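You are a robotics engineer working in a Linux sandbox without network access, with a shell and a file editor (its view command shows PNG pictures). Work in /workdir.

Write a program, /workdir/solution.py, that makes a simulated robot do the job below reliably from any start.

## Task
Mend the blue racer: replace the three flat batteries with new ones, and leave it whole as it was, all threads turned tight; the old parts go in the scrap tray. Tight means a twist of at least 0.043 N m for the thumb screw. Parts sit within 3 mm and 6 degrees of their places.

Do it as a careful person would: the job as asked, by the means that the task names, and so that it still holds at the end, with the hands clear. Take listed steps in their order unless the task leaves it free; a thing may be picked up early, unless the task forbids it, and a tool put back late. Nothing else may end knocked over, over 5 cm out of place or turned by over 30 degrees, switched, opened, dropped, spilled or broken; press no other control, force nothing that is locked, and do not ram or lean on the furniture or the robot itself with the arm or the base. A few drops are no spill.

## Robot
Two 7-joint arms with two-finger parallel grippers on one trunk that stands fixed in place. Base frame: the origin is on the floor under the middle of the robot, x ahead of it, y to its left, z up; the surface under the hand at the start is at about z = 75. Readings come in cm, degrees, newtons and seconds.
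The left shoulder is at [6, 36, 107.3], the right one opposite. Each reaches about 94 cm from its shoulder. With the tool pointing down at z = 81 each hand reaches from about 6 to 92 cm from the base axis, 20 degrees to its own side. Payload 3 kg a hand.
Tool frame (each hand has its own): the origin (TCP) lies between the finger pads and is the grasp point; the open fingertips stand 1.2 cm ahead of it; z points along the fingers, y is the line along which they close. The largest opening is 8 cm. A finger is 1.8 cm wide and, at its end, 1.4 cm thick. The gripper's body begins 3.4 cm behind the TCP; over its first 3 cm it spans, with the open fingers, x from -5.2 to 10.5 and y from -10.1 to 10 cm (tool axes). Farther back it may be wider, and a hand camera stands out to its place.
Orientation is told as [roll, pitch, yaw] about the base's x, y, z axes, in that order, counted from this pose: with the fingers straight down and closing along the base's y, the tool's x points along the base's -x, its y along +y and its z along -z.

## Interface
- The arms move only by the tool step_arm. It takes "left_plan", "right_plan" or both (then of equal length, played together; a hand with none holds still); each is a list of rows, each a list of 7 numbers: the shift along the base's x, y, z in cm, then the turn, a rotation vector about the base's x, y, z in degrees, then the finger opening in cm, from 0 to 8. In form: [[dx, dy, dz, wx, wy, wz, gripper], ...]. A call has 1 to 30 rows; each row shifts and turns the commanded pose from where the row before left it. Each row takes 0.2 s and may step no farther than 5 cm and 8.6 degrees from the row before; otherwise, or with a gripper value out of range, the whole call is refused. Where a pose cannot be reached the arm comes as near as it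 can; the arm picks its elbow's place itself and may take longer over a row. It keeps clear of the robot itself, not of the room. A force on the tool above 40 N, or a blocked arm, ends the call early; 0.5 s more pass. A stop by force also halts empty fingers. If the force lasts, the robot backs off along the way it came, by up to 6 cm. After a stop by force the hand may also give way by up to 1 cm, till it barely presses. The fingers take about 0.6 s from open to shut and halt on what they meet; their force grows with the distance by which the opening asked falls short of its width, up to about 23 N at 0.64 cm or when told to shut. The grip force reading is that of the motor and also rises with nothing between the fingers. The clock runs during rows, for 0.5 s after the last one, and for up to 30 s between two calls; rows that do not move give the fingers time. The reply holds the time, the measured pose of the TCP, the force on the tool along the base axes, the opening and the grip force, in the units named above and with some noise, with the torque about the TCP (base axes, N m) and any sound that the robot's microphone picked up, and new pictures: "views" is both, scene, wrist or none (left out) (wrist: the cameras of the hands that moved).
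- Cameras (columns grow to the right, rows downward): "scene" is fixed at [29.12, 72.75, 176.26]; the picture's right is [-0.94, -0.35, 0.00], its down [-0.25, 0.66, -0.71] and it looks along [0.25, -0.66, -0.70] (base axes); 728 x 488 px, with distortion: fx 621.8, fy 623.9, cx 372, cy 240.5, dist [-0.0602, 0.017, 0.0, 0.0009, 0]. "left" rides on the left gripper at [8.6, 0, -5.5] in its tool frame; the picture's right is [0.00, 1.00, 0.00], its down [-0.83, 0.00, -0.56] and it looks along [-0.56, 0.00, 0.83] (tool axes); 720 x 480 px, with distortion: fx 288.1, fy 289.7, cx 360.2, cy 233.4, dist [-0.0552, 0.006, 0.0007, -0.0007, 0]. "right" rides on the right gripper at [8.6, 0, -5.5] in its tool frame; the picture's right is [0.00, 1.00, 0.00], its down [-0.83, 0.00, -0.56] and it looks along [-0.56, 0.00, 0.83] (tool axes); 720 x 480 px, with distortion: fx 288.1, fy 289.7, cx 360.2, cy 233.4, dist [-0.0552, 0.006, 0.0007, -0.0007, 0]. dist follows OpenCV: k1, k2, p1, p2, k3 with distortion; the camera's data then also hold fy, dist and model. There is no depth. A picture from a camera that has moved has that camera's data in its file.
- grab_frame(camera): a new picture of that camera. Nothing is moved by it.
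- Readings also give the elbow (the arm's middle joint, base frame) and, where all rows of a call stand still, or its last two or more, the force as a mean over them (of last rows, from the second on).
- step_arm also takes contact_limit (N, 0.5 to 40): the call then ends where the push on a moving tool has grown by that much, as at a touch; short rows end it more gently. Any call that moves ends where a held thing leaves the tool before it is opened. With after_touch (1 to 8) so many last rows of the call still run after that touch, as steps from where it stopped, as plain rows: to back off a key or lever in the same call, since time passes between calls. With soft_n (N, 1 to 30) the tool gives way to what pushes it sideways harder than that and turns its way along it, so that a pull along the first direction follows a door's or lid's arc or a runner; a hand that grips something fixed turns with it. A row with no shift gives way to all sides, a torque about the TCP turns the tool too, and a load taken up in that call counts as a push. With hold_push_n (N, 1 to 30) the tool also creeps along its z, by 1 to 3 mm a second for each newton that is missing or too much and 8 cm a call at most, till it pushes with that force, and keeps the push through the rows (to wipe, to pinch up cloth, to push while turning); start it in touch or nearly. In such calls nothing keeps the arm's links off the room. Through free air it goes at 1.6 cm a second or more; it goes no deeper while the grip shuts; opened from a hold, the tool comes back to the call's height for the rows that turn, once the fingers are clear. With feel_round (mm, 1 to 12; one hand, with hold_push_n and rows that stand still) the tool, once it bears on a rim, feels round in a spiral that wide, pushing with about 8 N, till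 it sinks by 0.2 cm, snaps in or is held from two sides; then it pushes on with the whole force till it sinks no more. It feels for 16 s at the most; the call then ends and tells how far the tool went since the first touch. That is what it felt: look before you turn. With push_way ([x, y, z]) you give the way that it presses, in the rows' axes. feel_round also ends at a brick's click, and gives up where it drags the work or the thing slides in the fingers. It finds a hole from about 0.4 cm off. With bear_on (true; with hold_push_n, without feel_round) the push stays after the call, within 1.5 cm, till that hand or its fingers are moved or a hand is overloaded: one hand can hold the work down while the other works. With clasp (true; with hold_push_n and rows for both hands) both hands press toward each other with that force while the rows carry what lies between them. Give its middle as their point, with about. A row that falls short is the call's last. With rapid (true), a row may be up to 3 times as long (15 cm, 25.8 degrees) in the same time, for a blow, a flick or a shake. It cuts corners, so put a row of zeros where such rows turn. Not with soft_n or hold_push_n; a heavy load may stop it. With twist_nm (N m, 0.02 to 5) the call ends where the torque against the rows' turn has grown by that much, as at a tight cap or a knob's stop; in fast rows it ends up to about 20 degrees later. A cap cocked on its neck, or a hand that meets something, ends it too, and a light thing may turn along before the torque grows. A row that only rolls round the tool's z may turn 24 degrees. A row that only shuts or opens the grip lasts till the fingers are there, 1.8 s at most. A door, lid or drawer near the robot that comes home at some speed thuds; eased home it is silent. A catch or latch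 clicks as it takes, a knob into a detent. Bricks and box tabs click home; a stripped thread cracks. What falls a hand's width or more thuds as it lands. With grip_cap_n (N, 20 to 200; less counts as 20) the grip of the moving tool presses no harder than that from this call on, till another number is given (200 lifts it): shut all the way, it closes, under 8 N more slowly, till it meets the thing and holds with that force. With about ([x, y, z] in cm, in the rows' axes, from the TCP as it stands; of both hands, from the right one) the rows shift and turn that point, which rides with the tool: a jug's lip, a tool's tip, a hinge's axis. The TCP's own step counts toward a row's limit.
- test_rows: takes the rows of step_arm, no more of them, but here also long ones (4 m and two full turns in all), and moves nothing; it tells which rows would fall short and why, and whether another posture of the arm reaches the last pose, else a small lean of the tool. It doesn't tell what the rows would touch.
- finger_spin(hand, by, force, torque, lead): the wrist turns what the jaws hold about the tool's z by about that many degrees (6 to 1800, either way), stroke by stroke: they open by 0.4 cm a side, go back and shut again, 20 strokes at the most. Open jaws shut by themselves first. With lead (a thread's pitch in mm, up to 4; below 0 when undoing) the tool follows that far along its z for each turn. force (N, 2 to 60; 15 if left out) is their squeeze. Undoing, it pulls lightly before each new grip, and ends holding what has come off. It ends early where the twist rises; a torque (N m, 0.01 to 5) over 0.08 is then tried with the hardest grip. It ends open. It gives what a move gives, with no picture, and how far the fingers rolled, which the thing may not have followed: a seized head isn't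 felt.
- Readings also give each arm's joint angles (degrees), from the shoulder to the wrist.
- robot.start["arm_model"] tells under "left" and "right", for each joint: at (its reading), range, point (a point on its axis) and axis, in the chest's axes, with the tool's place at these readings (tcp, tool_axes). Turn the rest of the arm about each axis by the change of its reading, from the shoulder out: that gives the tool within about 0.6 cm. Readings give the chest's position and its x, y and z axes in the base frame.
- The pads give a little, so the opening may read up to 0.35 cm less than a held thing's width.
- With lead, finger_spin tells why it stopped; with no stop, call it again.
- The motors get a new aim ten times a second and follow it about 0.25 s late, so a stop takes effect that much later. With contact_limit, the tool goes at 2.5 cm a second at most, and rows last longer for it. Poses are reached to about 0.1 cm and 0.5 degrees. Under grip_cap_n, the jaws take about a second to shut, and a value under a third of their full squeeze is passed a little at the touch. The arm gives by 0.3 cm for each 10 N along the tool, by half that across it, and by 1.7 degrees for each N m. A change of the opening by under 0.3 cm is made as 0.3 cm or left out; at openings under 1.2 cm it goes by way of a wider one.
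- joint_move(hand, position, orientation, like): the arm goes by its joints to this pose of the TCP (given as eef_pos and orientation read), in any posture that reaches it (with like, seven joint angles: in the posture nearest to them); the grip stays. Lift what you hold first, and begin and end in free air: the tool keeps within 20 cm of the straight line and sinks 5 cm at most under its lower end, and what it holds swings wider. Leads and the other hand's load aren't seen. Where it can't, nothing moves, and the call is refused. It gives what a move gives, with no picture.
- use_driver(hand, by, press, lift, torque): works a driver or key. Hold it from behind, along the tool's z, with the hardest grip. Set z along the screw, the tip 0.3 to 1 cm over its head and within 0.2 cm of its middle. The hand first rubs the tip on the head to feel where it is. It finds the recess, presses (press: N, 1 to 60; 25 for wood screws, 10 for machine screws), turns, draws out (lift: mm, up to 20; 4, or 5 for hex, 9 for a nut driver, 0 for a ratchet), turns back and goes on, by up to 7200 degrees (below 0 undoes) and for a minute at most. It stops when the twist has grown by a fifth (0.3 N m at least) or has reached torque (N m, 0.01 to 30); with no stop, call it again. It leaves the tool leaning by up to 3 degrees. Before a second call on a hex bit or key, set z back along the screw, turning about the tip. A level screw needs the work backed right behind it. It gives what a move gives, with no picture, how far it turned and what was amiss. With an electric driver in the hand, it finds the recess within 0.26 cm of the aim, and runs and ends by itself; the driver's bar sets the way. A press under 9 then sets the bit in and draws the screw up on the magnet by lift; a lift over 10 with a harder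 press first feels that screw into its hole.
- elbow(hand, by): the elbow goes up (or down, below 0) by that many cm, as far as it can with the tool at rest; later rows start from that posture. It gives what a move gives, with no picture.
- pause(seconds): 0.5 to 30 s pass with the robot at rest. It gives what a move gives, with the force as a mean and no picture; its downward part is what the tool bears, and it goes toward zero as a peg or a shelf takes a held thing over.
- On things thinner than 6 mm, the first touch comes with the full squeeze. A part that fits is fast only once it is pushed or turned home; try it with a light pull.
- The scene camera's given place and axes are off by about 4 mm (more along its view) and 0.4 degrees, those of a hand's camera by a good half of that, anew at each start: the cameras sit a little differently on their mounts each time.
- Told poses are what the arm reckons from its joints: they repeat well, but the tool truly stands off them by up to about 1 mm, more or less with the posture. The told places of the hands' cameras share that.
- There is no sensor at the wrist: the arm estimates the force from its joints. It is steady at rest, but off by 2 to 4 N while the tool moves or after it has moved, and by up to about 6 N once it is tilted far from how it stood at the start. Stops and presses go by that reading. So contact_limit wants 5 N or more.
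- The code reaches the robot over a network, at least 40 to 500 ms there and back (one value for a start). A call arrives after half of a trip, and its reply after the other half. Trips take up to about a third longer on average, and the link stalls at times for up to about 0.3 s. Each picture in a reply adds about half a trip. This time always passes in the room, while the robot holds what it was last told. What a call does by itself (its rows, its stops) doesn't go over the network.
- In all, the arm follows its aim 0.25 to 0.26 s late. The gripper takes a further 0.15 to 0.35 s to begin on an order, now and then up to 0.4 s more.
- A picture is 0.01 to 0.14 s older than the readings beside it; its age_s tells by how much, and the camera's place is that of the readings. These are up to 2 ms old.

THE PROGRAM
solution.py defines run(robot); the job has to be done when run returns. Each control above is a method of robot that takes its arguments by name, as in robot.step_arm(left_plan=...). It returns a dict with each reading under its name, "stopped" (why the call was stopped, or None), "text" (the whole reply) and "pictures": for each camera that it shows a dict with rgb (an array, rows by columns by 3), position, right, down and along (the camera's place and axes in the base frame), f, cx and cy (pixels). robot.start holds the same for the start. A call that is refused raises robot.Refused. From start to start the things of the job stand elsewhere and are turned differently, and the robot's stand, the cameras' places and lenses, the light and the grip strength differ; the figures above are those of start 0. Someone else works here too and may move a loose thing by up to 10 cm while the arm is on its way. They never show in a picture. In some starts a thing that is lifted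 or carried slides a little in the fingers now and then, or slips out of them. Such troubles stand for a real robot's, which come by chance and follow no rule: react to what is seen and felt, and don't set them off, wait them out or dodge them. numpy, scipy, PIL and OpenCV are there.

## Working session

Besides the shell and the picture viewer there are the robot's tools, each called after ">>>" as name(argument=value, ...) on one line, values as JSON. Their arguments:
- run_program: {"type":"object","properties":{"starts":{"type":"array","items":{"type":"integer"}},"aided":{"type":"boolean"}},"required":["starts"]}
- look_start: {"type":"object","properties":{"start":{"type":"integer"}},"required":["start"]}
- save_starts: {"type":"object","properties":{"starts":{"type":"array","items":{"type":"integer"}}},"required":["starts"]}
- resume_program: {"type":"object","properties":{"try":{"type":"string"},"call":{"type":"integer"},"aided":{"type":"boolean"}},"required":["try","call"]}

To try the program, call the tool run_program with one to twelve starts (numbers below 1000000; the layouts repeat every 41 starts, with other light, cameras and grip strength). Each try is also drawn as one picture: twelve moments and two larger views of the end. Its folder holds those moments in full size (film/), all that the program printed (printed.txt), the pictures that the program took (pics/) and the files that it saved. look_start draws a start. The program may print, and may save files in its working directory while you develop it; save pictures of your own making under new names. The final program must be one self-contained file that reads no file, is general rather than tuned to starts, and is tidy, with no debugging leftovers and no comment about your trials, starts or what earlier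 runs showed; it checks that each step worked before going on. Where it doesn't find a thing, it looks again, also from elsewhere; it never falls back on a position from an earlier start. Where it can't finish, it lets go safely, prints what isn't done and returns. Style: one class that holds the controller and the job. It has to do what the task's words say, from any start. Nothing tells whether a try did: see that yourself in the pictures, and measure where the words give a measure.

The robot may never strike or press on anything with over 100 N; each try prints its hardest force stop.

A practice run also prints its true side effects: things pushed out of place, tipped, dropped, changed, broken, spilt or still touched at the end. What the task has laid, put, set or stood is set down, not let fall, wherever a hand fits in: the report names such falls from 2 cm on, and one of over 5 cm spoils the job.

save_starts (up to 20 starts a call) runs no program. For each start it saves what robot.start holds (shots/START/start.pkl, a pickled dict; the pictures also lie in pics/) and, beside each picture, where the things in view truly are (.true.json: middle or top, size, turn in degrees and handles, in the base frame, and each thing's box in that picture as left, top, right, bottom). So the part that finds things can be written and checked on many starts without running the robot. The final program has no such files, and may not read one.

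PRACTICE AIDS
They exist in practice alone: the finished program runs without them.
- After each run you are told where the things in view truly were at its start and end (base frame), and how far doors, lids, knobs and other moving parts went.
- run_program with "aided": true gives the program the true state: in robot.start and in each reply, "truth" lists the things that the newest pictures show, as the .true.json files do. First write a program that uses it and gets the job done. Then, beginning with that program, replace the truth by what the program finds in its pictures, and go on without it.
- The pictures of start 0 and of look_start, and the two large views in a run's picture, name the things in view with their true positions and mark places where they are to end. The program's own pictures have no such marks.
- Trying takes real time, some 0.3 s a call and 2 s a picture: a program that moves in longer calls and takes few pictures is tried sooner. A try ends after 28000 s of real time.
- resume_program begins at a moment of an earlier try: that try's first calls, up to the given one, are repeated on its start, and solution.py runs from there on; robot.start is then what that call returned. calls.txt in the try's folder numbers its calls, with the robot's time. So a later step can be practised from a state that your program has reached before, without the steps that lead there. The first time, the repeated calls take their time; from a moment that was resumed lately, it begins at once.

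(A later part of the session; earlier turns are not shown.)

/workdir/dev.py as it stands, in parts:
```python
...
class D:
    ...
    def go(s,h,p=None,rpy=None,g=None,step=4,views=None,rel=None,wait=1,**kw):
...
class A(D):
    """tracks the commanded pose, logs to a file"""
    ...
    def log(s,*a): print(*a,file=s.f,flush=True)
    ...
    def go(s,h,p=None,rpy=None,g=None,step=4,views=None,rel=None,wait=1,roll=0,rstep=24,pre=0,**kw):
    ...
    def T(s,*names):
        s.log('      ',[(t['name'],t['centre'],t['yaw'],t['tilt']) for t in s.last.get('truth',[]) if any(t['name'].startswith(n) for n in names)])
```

View /workdir/runs/018_start1/film.png

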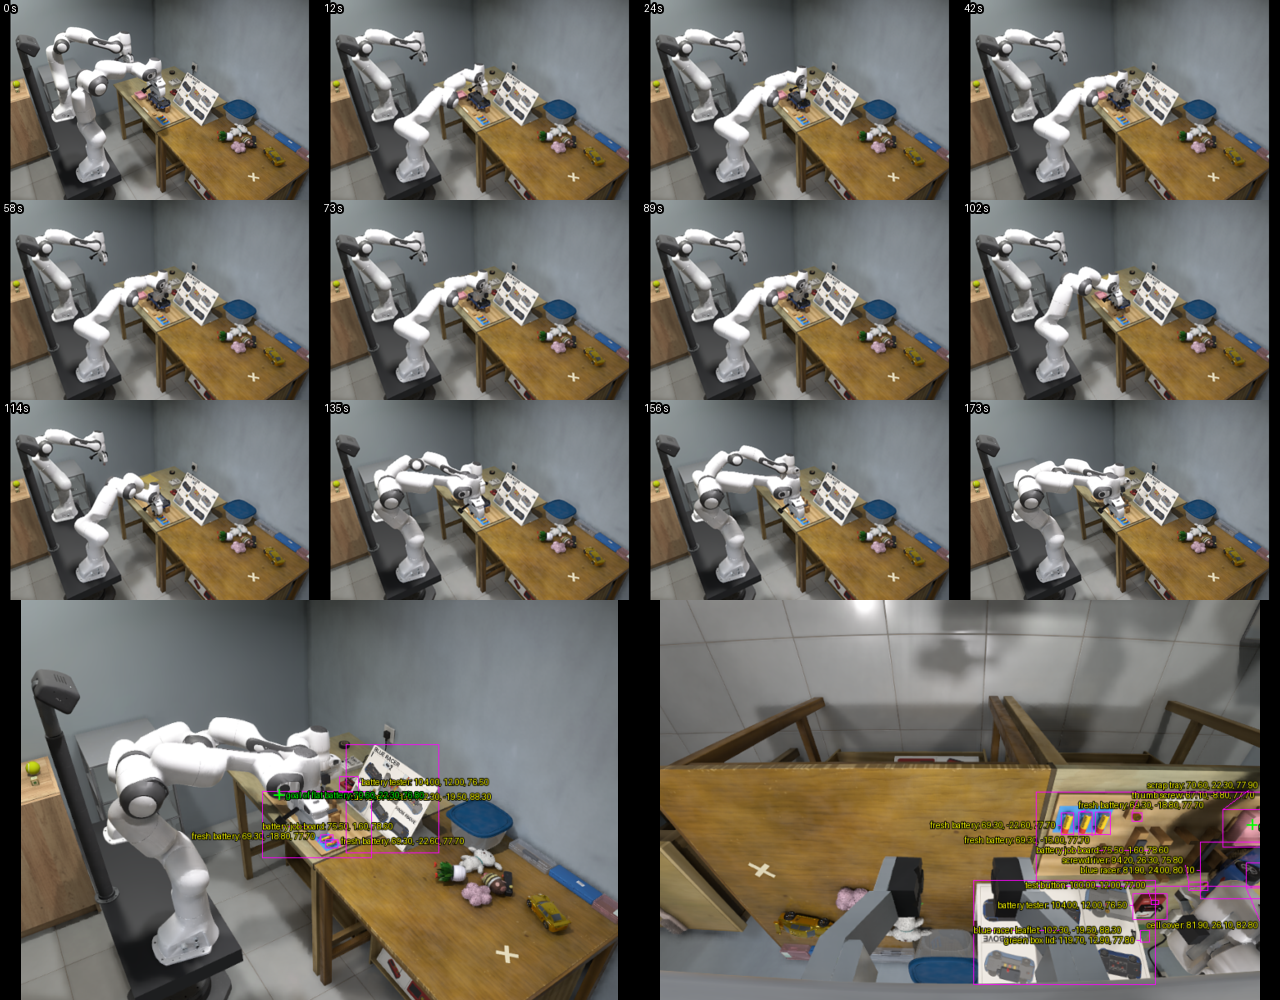

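```bash
cd /workdir && ls && ls runs && cat aided.py && cat dev.py
```

```text
__pycache__
aided.py
dev.py
mont.py
pics
runs
shots
solution.py
start0
tab.py
v
004_start0
005_start0
006_start0
007_start0
008_start0
009_start0
010_start0
011_start0
012_start0
013_start0
014_start0
015_start0
016_start0
017_start26
018_start1
018_start10
import numpy as np, pickle, itertools
from scipy.spatial.transform import Rotation as Rot
UP=np.array([0,0,1.])
def rot(yaw,tilt): return Rot.from_euler('yz',[tilt,yaw],degrees=True)
class Job:
    def __init__(s,robot):
        s.r=robot;s.last=robot.start;s.f=open('log.txt','w');s.aim={};s.g={'left':8,'right':8};s.known={};s.meta=[]
        for h in s.g: s.aim[h]=np.r_[s.pos(h),0,0]
        s.side={'left':1,'right':-1};s.active=None;s.note(robot.start,'start')
    def log(s,*a): print(*a,file=s.f,flush=True)
    def pos(s,h): return np.array(s.last[h+'_eef_pos'])
    def note(s,r,tag,h=None):
        s.last=r
        if r.get('pictures'):
            for n in {t['name'] for t in r['truth']}: s.known[n]=[t for t in r['truth'] if t['name']==n]
            s.meta.append(dict(tag=tag,hand=h,truth=r['truth'],call=s.r._n-1,read={k:v for k,v in r.items() if k not in('pictures','truth','text')},cams={k:{a:b for a,b in v.items() if a!='rgb'} for k,v in r['pictures'].items()}))
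            pickle.dump(s.meta,open('meta.pkl','wb'))
        if h:
            ex=[t[:150] for t in r['text'].split('\n') if not t.startswith(('time','left_','right_','chest','left joints','right joints','stopped in'))]
            s.log(f"c{s.r._n-1} {r['time']}",h[0],tag,r[h+'_eef_pos'],r[h+'_orientation'],'F',r[h+'_wrist_force'],'w',r[h+'_width'],r[h+'_grip_force'],'j7',r[h+'_joint angles'][6],(r['stopped'] or '')[:90],ex or '')
            if r.get('pictures'): s.log('        T',[(t['name'][:5],t['centre'],t['yaw'],t['tilt']) for t in r['truth'] if t['name'] in tag])
    def go(s,h,p=None,yaw=None,tilt=None,g=None,step=4,look=None,pre=0,wait=1,dz=0,**kw):
        a=s.aim[h];b=a.copy()
        if p is not None: b[:3]=p
        if yaw is not None: b[3]=yaw
        if tilt is not None: b[4]=tilt
        b[2]+=dz;d=b-a
        if g is not None: s.g[h]=g
        pure=np.abs(d[[0,1,2,4]]).max()<1e-6 and b[4]==0
        n=int(np.ceil(max(np.linalg.norm(d[:3])/step,np.hypot(d[3],d[4])/(24 if pure else 8.4))-1e-6))
        P=[np.round(a+d*k/max(n,1),2) for k in range(n+1)]
        rows=[[0]*6]*pre+[[*(q[:3]-p[:3]),*(rot(*q[3:])*rot(*p[3:]).inv()).as_rotvec(degrees=True)] for p,q in zip(P,P[1:])]+[[0]*6]*wait
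        rows=[[float(x) for x in r]+[s.g[h]] for r in rows]
        while len(rows)>30:
            s.r.step_arm(**{h+'_plan':rows[:25]},**kw);rows=rows[25:]
        if look: kw['views']='wrist'
        r=s.r.step_arm(**{h+'_plan':rows},**kw);s.aim[h]=b
        s.note(r,(look or 'go')+str(np.round(b,2).tolist()),h)
        if r['stopped'] or 'out of reach' in r['text'] or 'hold_push_n' in kw: s.sync(h)
        return r
    def sync(s,h):
        m=Rot.from_euler('xyz',s.last[h+'_orientation'],degrees=True).as_matrix()
        y=np.degrees(np.arctan2(-m[0,1],m[1,1]));y+=360*round((s.aim[h][3]-y)/360)
        s.aim[h][:3]=s.pos(h)
        if abs(y-s.aim[h][3])>2: s.aim[h][3]=y
    def settle(s,h,p):
        for i in range(3):
            e=np.array(p)-s.pos(h)
            if np.abs(e).max()<0.035: break
            s.go(h,s.aim[h][:3]+e)
    def slack(s,h,p,yaw,tilt):
        z=rot(yaw,tilt).apply(-UP);d=np.array(p)-20.7*z-[6,36*s.side[h],107.3];a=d@z
        return 71.93-np.hypot(np.linalg.norm(d-a*z)-8.8,a)
    def lean(s,h,p,yaw,m=0.4):
        for t in sorted(np.arange(-40,40.1,.5),key=abs):
            if s.slack(h,np.array(p)+rot(yaw,t).apply(UP)*1.6,yaw,t)>m: return t
        return 99
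    def j7(s,h,p,yaw): return np.degrees(np.arctan2(36-s.side[h]*p[1],p[0]-6))+s.side[h]*yaw
    def cost(s,h,p,yaw,w=1): return w*abs(s.lean(h,p,yaw))+3*max(0,abs(s.j7(h,p,yaw)+45)-158)
    def use(s,h):
        if s.active!=h:
            o='left' if h=='right' else 'right'
            s.go(o,dz=max(0,95-s.aim[o][2]));s.go(o,[45,45*s.side[o],110],0,0);s.active=h
        if h not in s.cal:
            s.cal.add(h);B=s.B
            s.go(h,B+[-6,0,14],0,0,g=8,look='cal')
            for k,(off,yaw) in enumerate((((-1,-2,7),60),((-1,-2,7),0),((-2,-3,7),-90),((-2,0,7),-180))):
                s.go(h,B+off,s.aim[h][3]);s.go(h,yaw=yaw*s.side[h],look='cal')
    def over(s,h,p,yaw,tilt,g=None,look=None):
        z=s.B[2]+5.5
        if s.aim[h][2]<z: s.go(h,dz=z-s.aim[h][2],step=2)
        s.go(h,[p[0],p[1],max(z,p[2])],yaw,tilt,g=g,step=3,look=look)
    def get(s,n): return [np.array(t['centre']) for t in s.known[n]]
    def fail(s,why,h):
        s.go(h,dz=3,look='fail thumb screw cell cover flat battery fresh battery scrap tray');raise RuntimeError(why)
    def run(s):
        s.B=B=s.get('cell cover')[0]+[0,0.9,-0.5];s.cal=set();H=('left','right')
        S=B+[0,-5.9,0];stand=B+[-11.4,-10.45,-5.5]
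        hs=min(H,key=lambda h:s.cost(h,S+UP,0,9)+s.cost(h,B,-90*s.side[h])+np.hypot(B[0],B[1]-36*s.side[h])*.1)
        h=hs;s.use(h);mid=-s.side[h]*(45+s.j7(h,S,0))
        s.over(h,S,mid-144,0,g=2.8,look='thumb screw');s.go(h,S+3.6*UP,look='thumb screw');s.settle(h,S+3*UP)
        s.go(h,dz=-1.1,step=.1,contact_limit=6);zc=s.pos(h)[2];G=np.r_[S[:2],zc+.1]
        s.go(h,G);s.settle(h,G)
        for i in range(8):
            s.go(h,yaw=mid+144,g=0,pre=1,look='thumb screw' if i in(0,7) else None)
            if i<7: s.go(h,yaw=mid-144,g=2.6,pre=1)
        s.go(h,dz=1.5,step=.3,look='thumb screw')
        if s.last[h+'_width']<1: s.fail('screw stays',h)
        s.over(h,stand,0,0,look='thumb screw');s.go(h,stand+4*UP,step=2,look='thumb screw');s.settle(h,stand+3*UP)
        if s.last[h+'_width']<1: s.fail('screw lost',h)
        s.go(h,dz=-1.6,step=.1,contact_limit=5,look='thumb screw')
        if s.pos(h)[2]>79.7: s.go(h,wait=3,hold_push_n=5,feel_round=3,look='thumb screw')
        s.go(h,g=3);s.go(h,dz=3,look='thumb screw')
        hc=h=min(H,key=lambda h:s.cost(h,B,90,5)+(h!=s.active)*2);s.use(h)
        t=s.lean(h,B,90);s.over(h,B,90,t,g=7.4,look='cell cover');s.go(h,B+1.45*UP,step=1.5);s.go(h,g=0,look='cell cover');s.go(h,dz=1.5,step=.3,look='cell cover')
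        park=B+[3,20.7*s.side[h],-6.7];py=-90*s.side[h];t=s.lean(h,park,py)
        s.over(h,park,py,t,look='cell cover');s.go(h,park+2.4*UP,step=2,look='cell cover');s.go(h,dz=-1.5,step=.1,contact_limit=5)
        if s.last[h+'_width']<5: s.fail('cover lost',h)
        s.go(h,g=7.4);s.go(h,dz=4,look='cell cover')
        slots=[B+[0,y,-.1] for y in(-2.5,0,2.5)]
        for i,C in enumerate(slots):
            T=s.known['scrap tray'][0];Tc=np.array(T['centre'])
            h=min(H,key=lambda h:s.cost(h,C,-90*s.side[h],3)+.5*s.cost(h,Tc,0)+(h!=s.active)*5);s.use(h)
            y=-90*s.side[h];t=s.lean(h,C,y);G=C+rot(y,t).apply(UP)*(1.65+.4*abs(np.sin(np.radians(t))))
            s.over(h,G,y,t,g=6,look='flat battery');s.go(h,G,step=1.5);s.settle(h,G);s.go(h,g=0);s.go(h,dz=1.5,step=.5,look='flat battery')
            if s.last[h+'_width']<4: s.fail('cell not held',h)
            y=(T['yaw']+90+90)%180-90;s.over(h,Tc,y,s.lean(h,Tc,y),look='scrap tray flat battery')
            T=s.known['scrap tray'][0];Tc=np.array(T['centre']);y=(T['yaw']+90+90)%180-90
            P=Tc+rot(y,0).apply([2.1*(1-i),0,-.4]);t=s.lean(h,P,y);P=P+rot(y,t).apply(UP)*1.65
            s.go(h,P+1.2*UP,y,t,step=2);s.go(h,dz=-1.4,step=.1,contact_limit=5,look='flat battery')
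            if s.last[h+'_width']<4: s.fail('cell lost',h)
            s.go(h,g=5.6);s.go(h,dz=6,look='scrap tray flat battery')
        fresh=[B+[-9,-16.7-3.8*k,-5.4] for k in range(3)]
        todo=[0,1,2]
        def opts(i,F): return [(s.cost(h,slots[i],y,3)+s.cost(h,F,y*(-1 if i==1 else 1))+(h!=s.active)*5,h,y) for h in H for y in(90,-90)]
        while todo:
            perm=min(itertools.permutations(range(len(fresh))),key=lambda p:sum(min(opts(i,fresh[k]))[0]**2 for i,k in zip(todo,p)))
            c,h,y,i,k=min((*min(opts(i,fresh[k])),i,k) for i,k in zip(todo,perm));F=fresh.pop(k);todo.remove(i);C=slots[i];s.use(h)
            yp=y*(-1 if i==1 else 1);t=s.lean(h,F,yp);s.over(h,F,yp,t,g=6.2,look='fresh battery')
            F=min(s.get('fresh battery'),key=lambda q:np.linalg.norm(q-F))-[.08,0,0];G=F+rot(yp,t).apply(UP)*1.65
            s.go(h,G+2.5*UP,step=2,look='fresh battery');s.go(h,G,step=1);s.settle(h,G);s.go(h,g=0);s.go(h,dz=2,step=.5,look='fresh battery')
            t=s.lean(h,C,y);G=C+rot(y,t).apply(UP)*1.65+[.08*(1 if i==1 else -1),0,0]
            s.over(h,G,y,t,look='fresh battery');s.go(h,G+2.5*UP,step=2,look='fresh battery')
            if s.last[h+'_width']<4: s.fail('fresh lost',h)
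            for k in range(4):
                s.go(h,G+1.2*UP);s.settle(h,G+1.2*UP);s.go(h,dz=-1.5,step=.1,contact_limit=5);e=s.pos(h)[2]-G[2]
                if e<.3: break
                G[0]+=(.07 if e>.8 else -.07)*(-1 if i==1 else 1)
            s.go(h,g=5.8);s.go(h,dz=4,look='fresh battery')
        h=hc;s.use(h);t=s.lean(h,park,py);s.over(h,park,py,t,g=7.6,look='cell cover')
        T=s.known['cell cover'][0];y=T['yaw']+180;y+=360*round((py-y)/360);P=np.array(T['centre'])+rot(y,0).apply([.9,0,.95])
        s.go(h,P+3*UP,y,step=2,look='cell cover');s.go(h,P,step=1);s.settle(h,P);s.go(h,g=0);s.go(h,dz=2,step=.5,look='cell cover')
        s.over(h,B,90,s.lean(h,B,90),look='cell cover');s.go(h,B+3.5*UP,step=2,look='cell cover');s.settle(h,B+2.6*UP)
        if s.last[h+'_width']<5: s.fail('cover lost',h)
        s.go(h,dz=-1.8,step=.1,contact_limit=18);s.go(h,g=7.4);s.go(h,dz=4,look='cell cover')
        h=hs;s.use(h);s.over(h,stand,0,0,g=3,look='thumb screw');P=s.get('thumb screw')[0]+1.65*UP
        s.go(h,P+2*UP,step=2,look='thumb screw');s.go(h,P,step=1);s.settle(h,P);s.go(h,g=0);s.go(h,dz=2,step=.5,look='thumb screw')
        s.over(h,S,mid+144,0,look='thumb screw');s.go(h,S+4.8*UP,look='thumb screw');s.settle(h,S+3.7*UP)
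        if s.last[h+'_width']<1: s.fail('screw lost',h)
        s.go(h,dz=-1.5,step=.1,contact_limit=5,look='thumb screw')
        if s.pos(h)[2]>zc+.35: s.go(h,wait=3,hold_push_n=5,feel_round=3,look='thumb screw')
        G=np.r_[S[:2],zc+.12]
        for i in range(6):
            s.go(h,yaw=mid-144,g=0,pre=1,look='thumb screw' if i in(0,5) else None);s.go(h,yaw=mid+144,g=2.6,pre=1)
            if i==0: s.go(h,G);s.settle(h,G)
        for i in range(3):
            s.note(s.r.finger_spin(hand=h,by=540,force=20,lead=.7,torque=.06),'spin',h);s.g[h]=s.last[h+'_width'];s.sync(h)
            if s.last['stopped']: break
            s.go(h,G)
        s.go(h,dz=6,look='thumb screw')
def run(robot):
    try: Job(robot).run()
    except RuntimeError as e: print(e)
import numpy as np, os, sys, pickle, json, cv2
from scipy.spatial.transform import Rotation as Rot
class D:
    def __init__(s,robot):
        s.r=robot; s.last=robot.start; s.g={h:min(8,robot.start[h+'_width']) for h in('left','right')}
        s.cmd={}
    def pose(s,h):
        return np.array(s.last[h+'_eef_pos']), Rot.from_euler('xyz',s.last[h+'_orientation'],degrees=True)
    def show(s,h,tag):
        l=s.last
        print(f"{l['time']:6.1f} #{s.r._n}",tag,'->',l[h+'_eef_pos'],l[h+'_orientation'],'F',l[h+'_wrist_force'],'M',l[h+'_moment'],'w',l[h+'_width'],l[h+'_grip_force'],l['stopped'])
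        ex=[t for t in l['text'].split('\n') if not t.startswith(('time','left_','right_','chest','left joints','right joints'))]
        if ex: print('      ',ex)
    def go(s,h,p=None,rpy=None,g=None,step=4,views=None,rel=None,wait=1,**kw):
        p0,r0=s.pose(h)
        if rel is not None: p=p0+rel
        if p is None: p=p0
        d=np.array(p)-p0; w=(Rot.from_euler('xyz',rpy,degrees=True)*r0.inv()).as_rotvec(degrees=True) if rpy is not None else np.zeros(3)
        n=int(max(1,np.ceil(np.linalg.norm(d)/step),np.ceil(np.linalg.norm(w)/8)))
        if g is not None: s.g[h]=g
        rows=[[*(d/n),*(w/n),s.g[h]]]*n+[[0]*6+[s.g[h]]]*wait
        if views: kw['views']=views
        s.last=s.r.step_arm(**{h+'_plan':[[float(x) for x in r] for r in rows[:30]]},**kw)
        s.show(h,f'go {np.round(p,2)} {rpy} g{s.g[h]}')
        return s.last
    def grip(s,h,g,n=3,**kw):
        s.g[h]=g
        s.last=s.r.step_arm(**{h+'_plan':[[0,0,0,0,0,0,g]]*n},**kw)
        s.show(h,f'grip {g}')
        return s.last
    def call(s,name,h,**kw):
        s.last=getattr(s.r,name)(**kw); s.show(h,name+str(kw)); return s.last
    def truth(s,*names):
        for t in s.last.get('truth',[]):
            if any(n in t['name'] for n in names): print('    T',t)
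def load(f):
    c=json.load(open(f.replace('.png','.json')));c={k:(np.array(v) if isinstance(v,list) else v) for k,v in c.items()}
    c['rgb']=cv2.imread(f)[:,:,::-1].copy();return c
def KM(c): return np.array([[c['f'],0,c['cx']],[0,c['fy'],c['cy']],[0,0,1.]])
def RM(c): return np.array([c['right'],c['down'],c['along']])
def proj(c,P):
    P=np.asarray(P,float);q=(P-c['position'])@RM(c).T
    x=q[...,0]/q[...,2];y=q[...,1]/q[...,2];r=x*x+y*y;k1,k2,p1,p2,k3=c['dist']
    g=1+k1*r+k2*r*r
    return np.stack([c['f']*(x*g+2*p1*x*y+p2*(r+2*x*x))+c['cx'],c['fy']*(y*g+p1*(r+2*y*y)+2*p2*x*y)+c['cy']],-1)
def ray(c,uv):
    uv=np.asarray(uv,float).reshape(-1,1,2)
    n=cv2.undistortPointsIter(uv,KM(c),c['dist'],None,None,(3,30,1e-9)).reshape(-1,2)
    d=np.c_[n,np.ones(len(n))]@RM(c);return d/np.linalg.norm(d,axis=1)[:,None]
def onz(c,uv,z):
    d=ray(c,uv);return c['position']+d*((z-c['position'][2])/d[:,2])[:,None]
def tri(obs):
    A=0;b=0
    for c,uv in obs:
        d=ray(c,uv)[0];M=np.eye(3)-np.outer(d,d);A=A+M;b=b+M@c['position']
    p=np.linalg.solve(A,b);return p,[np.round(proj(c,p)-uv,1) for c,uv in obs]
def ortho(c,ctr,z,half,res,grid=True):
    # rows: x increasing downward, cols: y increasing to the right
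    xs=np.arange(-half[0],half[0],res)+ctr[0];ys=np.arange(-half[1],half[1],res)+ctr[1]
    X,Y=np.meshgrid(xs,ys,indexing='ij');uv=proj(c,np.stack([X,Y,np.full_like(X,z)],-1)).astype(np.float32)
    im=cv2.remap(c['rgb'],uv[...,0],uv[...,1],cv2.INTER_CUBIC)[:,:,::-1].copy()
    if grid:
        im=(255*(im/255.)**0.6).astype(np.uint8)
        for k in range(-int(half[0]),int(half[0])+1):
            r=int((k+half[0])/res)
            for j in range(-int(half[1]),int(half[1])+1):
                cc=int((j+half[1])/res);cv2.drawMarker(im,(cc,r),(0,255,0),cv2.MARKER_CROSS,5)
            cv2.putText(im,str(k),(0,r),0,0.4,(0,255,255),1)
        for j in range(-int(half[1]),int(half[1])+1): cv2.putText(im,str(j),(int((j+half[1])/res),10),0,0.4,(0,255,255),1)
    return im

class A(D):
    """tracks the commanded pose, logs to a file"""
    def __init__(s,robot):
        super().__init__(robot); s.c={h:s.pose(h) for h in('left','right')}; s.f=open('log.txt','w'); s.k=0
    def log(s,*a): print(*a,file=s.f,flush=True)
    def show(s,h,tag):
        l=s.last
        s.log(f"c{s.r._n-1}",tag,'->',l[h+'_eef_pos'],l[h+'_orientation'],'F',l[h+'_wrist_force'],'Mz',l[h+'_moment'][2],'w',l[h+'_width'],l[h+'_grip_force'],(l['stopped'] or '')[:60])
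        ex=[t[:200] for t in l['text'].split('\n') if not t.startswith(('time','left_','right_','chest','left joints','right joints','stopped in'))]
        if ex: s.log('      ',ex)
    def go(s,h,p=None,rpy=None,g=None,step=4,views=None,rel=None,wait=1,roll=0,rstep=24,pre=0,**kw):
        p0,r0=s.c[h]
        if rel is not None: p=p0+rel
        if p is None: p=p0
        p=np.array(p,float);d=p-p0
        w=(Rot.from_euler('xyz',rpy,degrees=True)*r0.inv()).as_rotvec(degrees=True) if rpy is not None else r0.apply([0,0,roll])
        n=int(max(1,np.ceil(np.linalg.norm(d)/step),np.ceil(np.linalg.norm(w)/(rstep if roll and np.linalg.norm(d)<1e-6 else 8.4))))
        if g is not None: s.g[h]=g
        path=np.round(np.outer(np.arange(n+1)/n,np.r_[d,w]),2)
        rows=[[0]*6+[s.g[h]]]*pre+[[*r,s.g[h]] for r in np.diff(path,axis=0)]+[[0]*6+[s.g[h]]]*wait
        if views: kw['views']=views
        s.last=s.r.step_arm(**{h+'_plan':[[float(x) for x in r] for r in rows]},**kw)
        s.c[h]=(p,Rot.from_rotvec(w,degrees=True)*r0)
        if s.last['stopped'] or 'hold_push_n' in kw or 'soft_n' in kw: s.c[h]=s.pose(h)
        s.show(h,f'go {np.round(p,2)} {rpy or roll or ""} g{s.g[h]}')
        return s.last
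    def T(s,*names):
        s.log('      ',[(t['name'],t['centre'],t['yaw'],t['tilt']) for t in s.last.get('truth',[]) if any(t['name'].startswith(n) for n in names)])
```

```bash
cd /workdir && sed -n 50,64p runs/018_start1/log.txt | cut -c1-330; echo; grep -n "pop" -B4 -A2 runs/018_start10/log.txt | cut -c1-330; sed -n 52,62p runs/018_start1/calls.txt | cut -c1-200
```

```text
c39 105.0 r go[66.9, -8.43, 80.59, 0.0, 0.0] [66.89, -8.46, 80.62] [0.0, 0.0, 0.4] F [-0.3, 2.8, 2.6] w 1.44 42.3 j7 27.2  
c40 107.4 r thumb screw[66.9, -8.43, 78.99, 0.0, 0.0] [66.95, -8.4, 79.84] [0.0, 0.0, 0.4] F [1.5, 1.3, 1.2] w 1.44 41.8 j7 27.3 stopped in row 9 (right hand): the force on the tool changed by as much as was asked; the  
        T [('thumb', [66.9, -8.5, 78.2], -161.0, 0)]
c41 112.2 r thumb screw[66.95, -8.4, 79.84, 0.0, 0.0] [67.13, -8.37, 79.34] [-0.2, 0.4, -0.1] F [-0.7, 1.5, 0.0] w 1.44 41.8 j7 27.6 stopped in row 3 (right hand): it sank and bears again, or is held from two sides; the com ['the right tool went since the first touch: [0.17, 0.09, 0.0]']
        T [('thumb', [67.1, -8.4, 77.7], -161.0, 0)]
c42 113.7 r go[67.13, -8.37, 79.34, 0.0, 0.0] [67.14, -8.37, 79.34] [-0.2, 0.4, -0.1] F [0.2, 2.2, -0.5] w 2.96 0.0 j7 27.6  
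c43 114.8 r thumb screw[67.13, -8.37, 82.34, 0.0, 0.0] [67.18, -8.38, 82.38] [-0.1, 0.3, -0.1] F [-0.8, 3.8, 1.2] w 2.96 0.2 j7 27.4  
        T [('thumb', [67.1, -8.4, 77.7], -161.0, 0)]
c44 116.5 r go[67.13, -8.37, 95.0, 0.0, 0.0] [67.16, -8.38, 95.0] [-0.2, 0.4, -0.1] F [2.5, 3.2, 1.0] w 2.96 0.1 j7 26.5  
c45 120.0 r go[45.0, -45.0, 110.0, 0.0, 0.0] [45.03, -45.02, 109.99] [-0.2, 0.4, -0.1] F [1.3, 1.8, -0.5] w 2.96 0.0 j7 -8.2  
c46 123.7 l cal[72.3, 2.0, 97.1, 0.0, 0.0] [72.22, 2.02, 97.04] [0.1, 0.1, 0.0] F [0.0, -0.5, 0.4] w 8.02 0.1 j7 30.4  
        T []
c47 125.4 l go[77.3, 0.0, 90.1, 0.0, 0.0] [77.25, 0.0, 90.08] [0.0, 0.0, 0.0] F [-0.6, -0.5, -0.6] w 8.02 0.1 j7 29.1  
c48 126.9 l cal[77.3, 0.0, 90.1, 60.0, 0.0] [77.25, 0.01, 90.15] [0.0, 0.0, 60.1] F [0.1, -0.7, 0.5] w 8.02 0.2 j7 86.8  
        T []

59-        T [('cell ', [63.3, 11.1, 83.6], -90.0, 0)]
60-c45 101.5 l go[63.3, 12.0, 84.55, 90.0, 0.0] [63.24, 11.96, 84.53] [0.3, 0.0, 89.8] F [-2.0, -1.4, 1.2] w 7.41 0.0 j7 106.6  
61-c46 103.2 l cell cover[63.3, 12.0, 84.55, 90.0, 0.0] [63.25, 11.99, 84.54] [0.2, 0.0, 89.8] F [-0.2, -2.1, 1.7] w 5.85 21.3 j7 106.6  
62-        T [('cell ', [63.3, 11.1, 83.6], -90.0, 0)]
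63:c47 105.0 l cell cover[63.3, 12.0, 86.05, 90.0, 0.0] [63.27, 12.02, 86.02] [0.0, 0.0, 89.8] F [-2.3, -1.0, 0.5] w 5.85 22.0 j7 106.9  ['heard: pop']
64-        T [('cell ', [63.3, 11.1, 85.1], -90.0, 0)]
65-c48 106.2 l go[63.3, 12.0, 88.6, 90.0, 0.0] [63.3, 12.01, 88.57] [0.0, 0.0, 89.8] F [0.1, -0.9, -1.2] w 5.85 21.7 j7 107.4  
52 132.2 s step_arm
53 133.4 s step_arm
54 135.1 s step_arm
55 140.9 s step_arm
56 143.4 s step_arm
57 145.0 s step_arm
58 146.8 s step_arm
59 148.8 s step_arm
60 150.2 s step_arm
61 155.7 s step_arm
62 157.3 s step_arm
```

```bash
cd /workdir && sed -n 64,90p runs/018_start1/log.txt | cut -c1-300
```

```text
        T []
c49 127.9 l go[77.3, 0.0, 90.1, 60.0, 0.0] [77.26, 0.02, 90.13] [0.0, 0.0, 59.9] F [0.1, -0.6, 0.5] w 8.02 0.0 j7 86.6  
c50 129.3 l cal[77.3, 0.0, 90.1, 0.0, 0.0] [77.28, 0.04, 90.14] [0.0, 0.1, 0.0] F [0.5, 0.2, 0.6] w 8.02 0.0 j7 28.8  
        T []
c51 130.5 l go[76.3, -1.0, 90.1, 0.0, 0.0] [76.28, -1.0, 90.06] [0.0, 0.1, 0.2] F [-0.2, -0.1, 0.9] w 8.02 0.1 j7 30.1  
c52 132.2 l cal[76.3, -1.0, 90.1, -90.0, 0.0] [76.3, -1.01, 90.1] [0.1, 0.2, -90.2] F [-1.7, -1.3, 0.6] w 8.02 0.1 j7 -56.7  
        T []
c53 133.4 l go[76.3, 2.0, 90.1, -90.0, 0.0] [76.24, 2.03, 90.06] [0.1, 0.2, -89.9] F [-1.1, -0.4, -0.6] w 8.02 0.0 j7 -57.3  
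c54 135.1 l cal[76.3, 2.0, 90.1, -180.0, 0.0] [76.29, 2.01, 90.09] [0.0, 0.2, 179.9] F [0.1, -0.2, 0.4] w 8.02 0.1 j7 -143.5  
        T []
c56 143.4 l cell cover[78.3, 2.0, 88.6, 90.0, 0.0] [78.23, 2.02, 88.59] [-0.1, -0.1, 90.0] F [0.8, 0.2, 0.8] w 7.41 0.0 j7 113.5  
        T [('cell ', [78.3, 1.1, 83.6], -90.0, 0)]
c57 145.0 l go[78.3, 2.0, 84.55, 90.0, 0.0] [78.26, 2.0, 84.57] [-0.1, -0.1, 89.9] F [-1.0, -0.6, 0.1] w 7.41 0.2 j7 113.4  
c58 146.8 l cell cover[78.3, 2.0, 84.55, 90.0, 0.0] [78.28, 2.0, 84.58] [-0.1, -0.1, 89.9] F [-0.3, -0.5, 0.2] w 5.81 42.3 j7 113.4  
        T [('cell ', [78.3, 1.1, 83.6], -90.0, 0)]
c59 148.8 l cell cover[78.3, 2.0, 86.05, 90.0, 0.0] [78.29, 2.03, 86.05] [-0.1, 0.0, 89.9] F [0.3, -0.1, -4.7] w 5.81 41.7 j7 113.4  
        T [('cell ', [78.3, 1.1, 85.1], -90.0, 0)]
c60 150.2 l go[78.3, 2.0, 88.6, 90.0, 0.0] [78.28, 2.01, 88.57] [-0.1, 0.0, 89.9] F [-0.5, 0.6, -4.1] w 5.81 41.9 j7 113.4  
c61 155.7 l cell cover[81.3, 22.7, 88.6, -90.0, 0.0] [81.25, 22.75, 88.59] [-0.1, 0.2, -89.5] F [-0.5, -1.0, -2.7] w 5.81 41.7 j7 -71.6  
        T [('cell ', [81.3, 23.6, 87.7], 90.0, 0)]
c62 157.3 l cell cover[81.3, 22.7, 78.8, -90.0, 0.0] [81.91, 24.58, 84.53] [0.2, 1.1, -90.1] F [0.5, 0.8, 0.4] w 5.81 42.3 j7 -73.1 stopped in row 5 (left hand): the force on the tool passed its limit at 53 N (the readings ['heard: pop', 'stops so far: 1, the hardest at 53 N']
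        T [('cell ', [81.9, 25.4, 83.1], 90.0, 27)]
c63 159.1 l go[81.91, 24.58, 83.03, -90.0, 0.0] [81.89, 24.71, 84.45] [0.1, 1.1, -90.1] F [-0.2, 1.8, -0.8] w 5.81 42.2 j7 -73.2 stopped in row 5 (left hand): the force on the tool changed by as much as was asked; the c ['stops so far: 1, the hardest at 53 N']
c64 160.6 l go[81.89, 24.71, 84.45, -90.0, 0.0] [81.92, 24.67, 84.52] [0.1, 1.0, -90.2] F [0.2, -1.1, 1.0] w 7.45 0.0 j7 -73.4  ['stops so far: 1, the hardest at 53 N']
c65 161.6 l cell cover[81.89, 24.71, 88.45, -90.0, 0.0] [81.88, 24.4, 88.48] [0.2, 1.0, -90.2] F [-0.5, -0.2, 0.5] w 7.45 0.1 j7 -73.5  ['stops so far: 1, the hardest at 53 N']
        T [('cell ', [81.9, 26.5, 82.6], 89.0, 27)]
c66 162.8 l go[81.89, 24.71, 88.6, -90.0, 0.0] [81.85, 24.47, 88.54] [0.1, 1.0, -90.2] F [-1.0, -0.2, 0.2] w 7.45 0.0 j7 -73.5  ['stops so far: 1, the hardest at 53 N']
```

```bash
cd /workdir && cat > solution.py <<'E'
import sys;sys.path.insert(0,'/workdir')
from dev import *
def run(robot):
    a=A(robot);h='left'
    a.c[h]=(np.array([78.3,2,84.55]),Rot.from_euler('z',90,degrees=True))
    a.go(h,g=0,grip_cap_n=20,wait=3)
    for i in range(7):
        r=a.go(h,rel=[0,0,.1],wait=3)
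        if 'pop' in r['text']: break
    a.go(h,views='wrist');a.T('cell')
    print(open('log.txt').read())
E
```

```text
(no output)
```

>>> resume_program(try="018_start1", call=57, aided=true)

```text
start 1: the program ran to its end; ended at 152 s after 3 calls; force stops 0; side effects: rally cover is still touched; picture: runs/019_start1/film.png
truly, at the start (base frame, cm): fresh battery middle [69.3, -14.7, 77.7], turned -90.0 degrees; fresh battery middle [69.3, -18.5, 77.7], turned -90.0 degrees; fresh battery middle [69.3, -22.3, 77.7], turned -90.0 degrees; cell cover middle [78.3, 1.1, 83.6], turned -90.0 degrees; thumb screw middle [78.3, -3.9, 83.5], turned -90.0 degrees; rally scrap top [70.5, 22.7, 76.8], turned -90.0 degrees; scrap tray middle [70.5, 22.7, 77.9], turned -90.0 degrees; blue racer middle [78.3, 1.8, 80.5], turned -90.0 degrees
truly, at the end (base frame, cm): fresh battery middle [69.3, -14.7, 77.7], turned -90.0 degrees; fresh battery middle [69.3, -18.5, 77.7], turned -90.0 degrees; fresh battery middle [69.3, -22.3, 77.7], turned -90.0 degrees; cell cover middle [78.2, 1.1, 83.7], turned -90.0 degrees; thumb screw middle [67.1, -8.4, 77.7], turned -161.0 degrees; rally scrap top [70.5, 22.7, 76.8], turned -90.0 degrees; blue racer middle [78.3, 1.8, 80.5], turned -90.0 degrees; battery job board middle [75.5, 2.0, 78.6], turned -90.0 degrees; scrap tray middle [70.5, 22.7, 77.9], turned -90.0 degrees; test button middle [100.0, 12.0, 77.0], slid to -0.0 (shut 0.0, open 0.3); tester spring middle [102.6, 14.5, 77.5], slid to -0.0 (shut 0.0, open 0.3); battery tester middle [104.0, 12.0, 76.5], turned -90.0 degrees; blue racer leaflet middle [102.3, -19.5, 88.3], turned -91.0 degrees; screwdriver middle [94.2, 26.3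, 75.8], turned -70.0 degrees; charger switch middle [110.0, 29.4, 77.9], slid to 0.0 (shut 0.0, open 1.4); green box lid middle [119.7, 12.9, 77.8], turned to -0.0 degrees (shut 0.0, open 115.0)
truly, parts that move: test button slides from 0 (shut) to 3 (open) mm: -0 at the start, -0 to -0 on the way, -0 at the end; green box lid turns from 0 (shut) to 115 (open) degrees: -0 at the start, -0 to -0 on the way, -0 at the end; tester spring slides from 0 (shut) to 3 (open) mm: -0 at the start, -0 to -0 on the way, -0 at the end; charger switch slides from 0 (shut) to 14 (open) mm: 0 at the start, 0 to 0 on the way, 0 at the end
c1 go [78.3   2.   84.55]  g0 -> [78.29, 1.98, 84.55] [-0.1, -0.1, 89.9] F [-1.0, -0.3, 0.2] Mz -0.03 w 5.85 19.9 
c2 go [78.3   2.   84.65]  g0 -> [78.25, 2.01, 84.65] [-0.2, -0.1, 89.9] F [-1.3, 0.1, 2.4] Mz -0.17 w 5.85 20.6 
       ['heard: pop']
c3 go [78.3   2.   84.65]  g0 -> [78.26, 2.02, 84.65] [-0.1, -0.1, 89.9] F [-0.7, 0.1, 2.8] Mz -0.17 w 5.85 20.6 
       [('cell cover', [78.2, 1.1, 83.7], -90.0, 0)]
```

```bash
cd /workdir && cat > solution.py <<'E'
import sys;sys.path.insert(0,'/workdir')
from dev import *
def run(robot):
    a=A(robot);h='left'
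    a.c[h]=(np.array([78.3,2,84.55]),Rot.from_euler('z',90,degrees=True))
    a.go(h,g=0,wait=3)
    for i in range(7):
        r=a.go(h,rel=[0,0,.1],wait=3)
        if 'pop' in r['text']: break
    a.go(h,views='wrist');a.T('cell')
    print(open('log.txt').read())
E
```

```text
(no output)
```

>>> resume_program(try="018_start1", call=57, aided=true)

```text
start 1: the program ran to its end; ended at 159 s after 9 calls; force stops 0; side effects: rally cover is still touched; picture: runs/020_start1/film.png
truly, at the start (base frame, cm): fresh battery middle [69.3, -14.7, 77.7], turned -90.0 degrees; fresh battery middle [69.3, -18.5, 77.7], turned -90.0 degrees; fresh battery middle [69.3, -22.3, 77.7], turned -90.0 degrees; cell cover middle [78.3, 1.1, 83.6], turned -90.0 degrees; thumb screw middle [78.3, -3.9, 83.5], turned -90.0 degrees; rally scrap top [70.5, 22.7, 76.8], turned -90.0 degrees; scrap tray middle [70.5, 22.7, 77.9], turned -90.0 degrees; blue racer middle [78.3, 1.8, 80.5], turned -90.0 degrees
truly, at the end (base frame, cm): fresh battery middle [69.3, -14.7, 77.7], turned -90.0 degrees; fresh battery middle [69.3, -18.5, 77.7], turned -90.0 degrees; fresh battery middle [69.3, -22.3, 77.7], turned -90.0 degrees; cell cover middle [78.3, 1.1, 84.3], turned -90.0 degrees; thumb screw middle [67.1, -8.4, 77.7], turned -161.0 degrees; rally scrap top [70.5, 22.7, 76.8], turned -90.0 degrees; blue racer middle [78.3, 1.8, 81.1], turned -90.0 degrees; battery job board middle [75.5, 2.0, 78.6], turned -90.0 degrees; scrap tray middle [70.5, 22.7, 77.9], turned -90.0 degrees; test button middle [100.0, 12.0, 77.0], slid to -0.0 (shut 0.0, open 0.3); tester spring middle [102.6, 14.5, 77.5], slid to -0.0 (shut 0.0, open 0.3); battery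 tester middle [104.0, 12.0, 76.5], turned -90.0 degrees; blue racer leaflet middle [102.3, -19.5, 88.3], turned -91.0 degrees; screwdriver middle [94.2, 26.3, 75.8], turned -70.0 degrees; charger switch middle [110.0, 29.4, 77.9], slid to 0.0 (shut 0.0, open 1.4); green box lid middle [119.7, 12.9, 77.8], turned to -0.0 degrees (shut 0.0, open 115.0)
truly, parts that move: test button slides from 0 (shut) to 3 (open) mm: -0 at the start, -0 to -0 on the way, -0 at the end; tester spring slides from 0 (shut) to 3 (open) mm: -0 at the start, -0 to -0 on the way, -0 at the end; charger switch slides from 0 (shut) to 14 (open) mm: 0 at the start, 0 to 0 on the way, 0 at the end; green box lid turns from 0 (shut) to 115 (open) degrees: -0 at the start, -0 to -0 on the way, -0 at the end
c1 go [78.3   2.   84.55]  g0 -> [78.3, 1.98, 84.54] [-0.1, -0.1, 89.9] F [-0.2, -0.7, 0.2] Mz -0.03 w 5.81 41.5 
c2 go [78.3   2.   84.65]  g0 -> [78.29, 1.99, 84.55] [-0.1, -0.1, 89.9] F [-0.8, -0.7, -2.0] Mz -0.03 w 5.81 42.2 
c3 go [78.3   2.   84.75]  g0 -> [78.3, 2.0, 84.75] [-0.1, 0.0, 89.9] F [-0.9, -0.5, -1.9] Mz -0.14 w 5.81 41.6 
c4 go [78.3   2.   84.85]  g0 -> [78.3, 2.01, 84.81] [-0.1, 0.0, 89.9] F [-1.0, -0.5, -3.9] Mz -0.17 w 5.81 42.5 
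c5 go [78.3   2.   84.95]  g0 -> [78.31, 1.99, 84.91] [-0.1, 0.0, 89.9] F [-1.0, -0.6, -4.1] Mz -0.23 w 5.81 42.0 
c6 go [78.3   2.   85.05]  g0 -> [78.34, 1.97, 84.97] [-0.1, 0.0, 89.9] F [-0.9, -0.7, -3.9] Mz -0.23 w 5.81 41.8 
c7 go [78.3   2.   85.15]  g0 -> [78.32, 2.0, 85.15] [-0.1, 0.0, 89.9] F [-1.2, -0.6, -4.2] Mz -0.27 w 5.81 42.1 
c8 go [78.3   2.   85.25]  g0 -> [78.33, 1.98, 85.18] [-0.1, 0.0, 89.9] F [-1.1, -0.6, -4.1] Mz -0.29 w 5.81 41.7 
c9 go [78.3   2.   85.25]  g0 -> [78.33, 1.98, 85.17] [-0.1, 0.0, 89.9] F [-1.1, -0.6, -4.2] Mz -0.28 w 5.81 42.2 
       [('cell cover', [78.3, 1.1, 84.3], -90.0, 0)]
```

```bash
cd /workdir && cat > solution.py <<'E'
import sys;sys.path.insert(0,'/workdir')
from dev import *
def run(robot):
    a=A(robot);h='left'
    a.c[h]=(np.array([78.3,2,84.55]),Rot.from_euler('z',90,degrees=True))
    for cap in (200,36,32,28,24,20,200,20,30,20,20):
        a.log('cap',cap)
        a.go(h,g=0,wait=3,grip_cap_n=cap)
        r=a.go(h,rel=[0,0,.5],step=.1,wait=3)
        a.go(h,[78.3,2,84.3],step=.1,contact_limit=15)
        a.go(h,[78.3,2,84.55],g=7,pre=2)
    a.go(h,views='wrist');a.T('cell')
    L=open('log.txt').read().split('\n')
    import re
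    print('\n'.join(re.sub(r'go .*-> ','',l)[:110] for l in L if ' g7 ' not in l))
E
```

```text
(no output)
```

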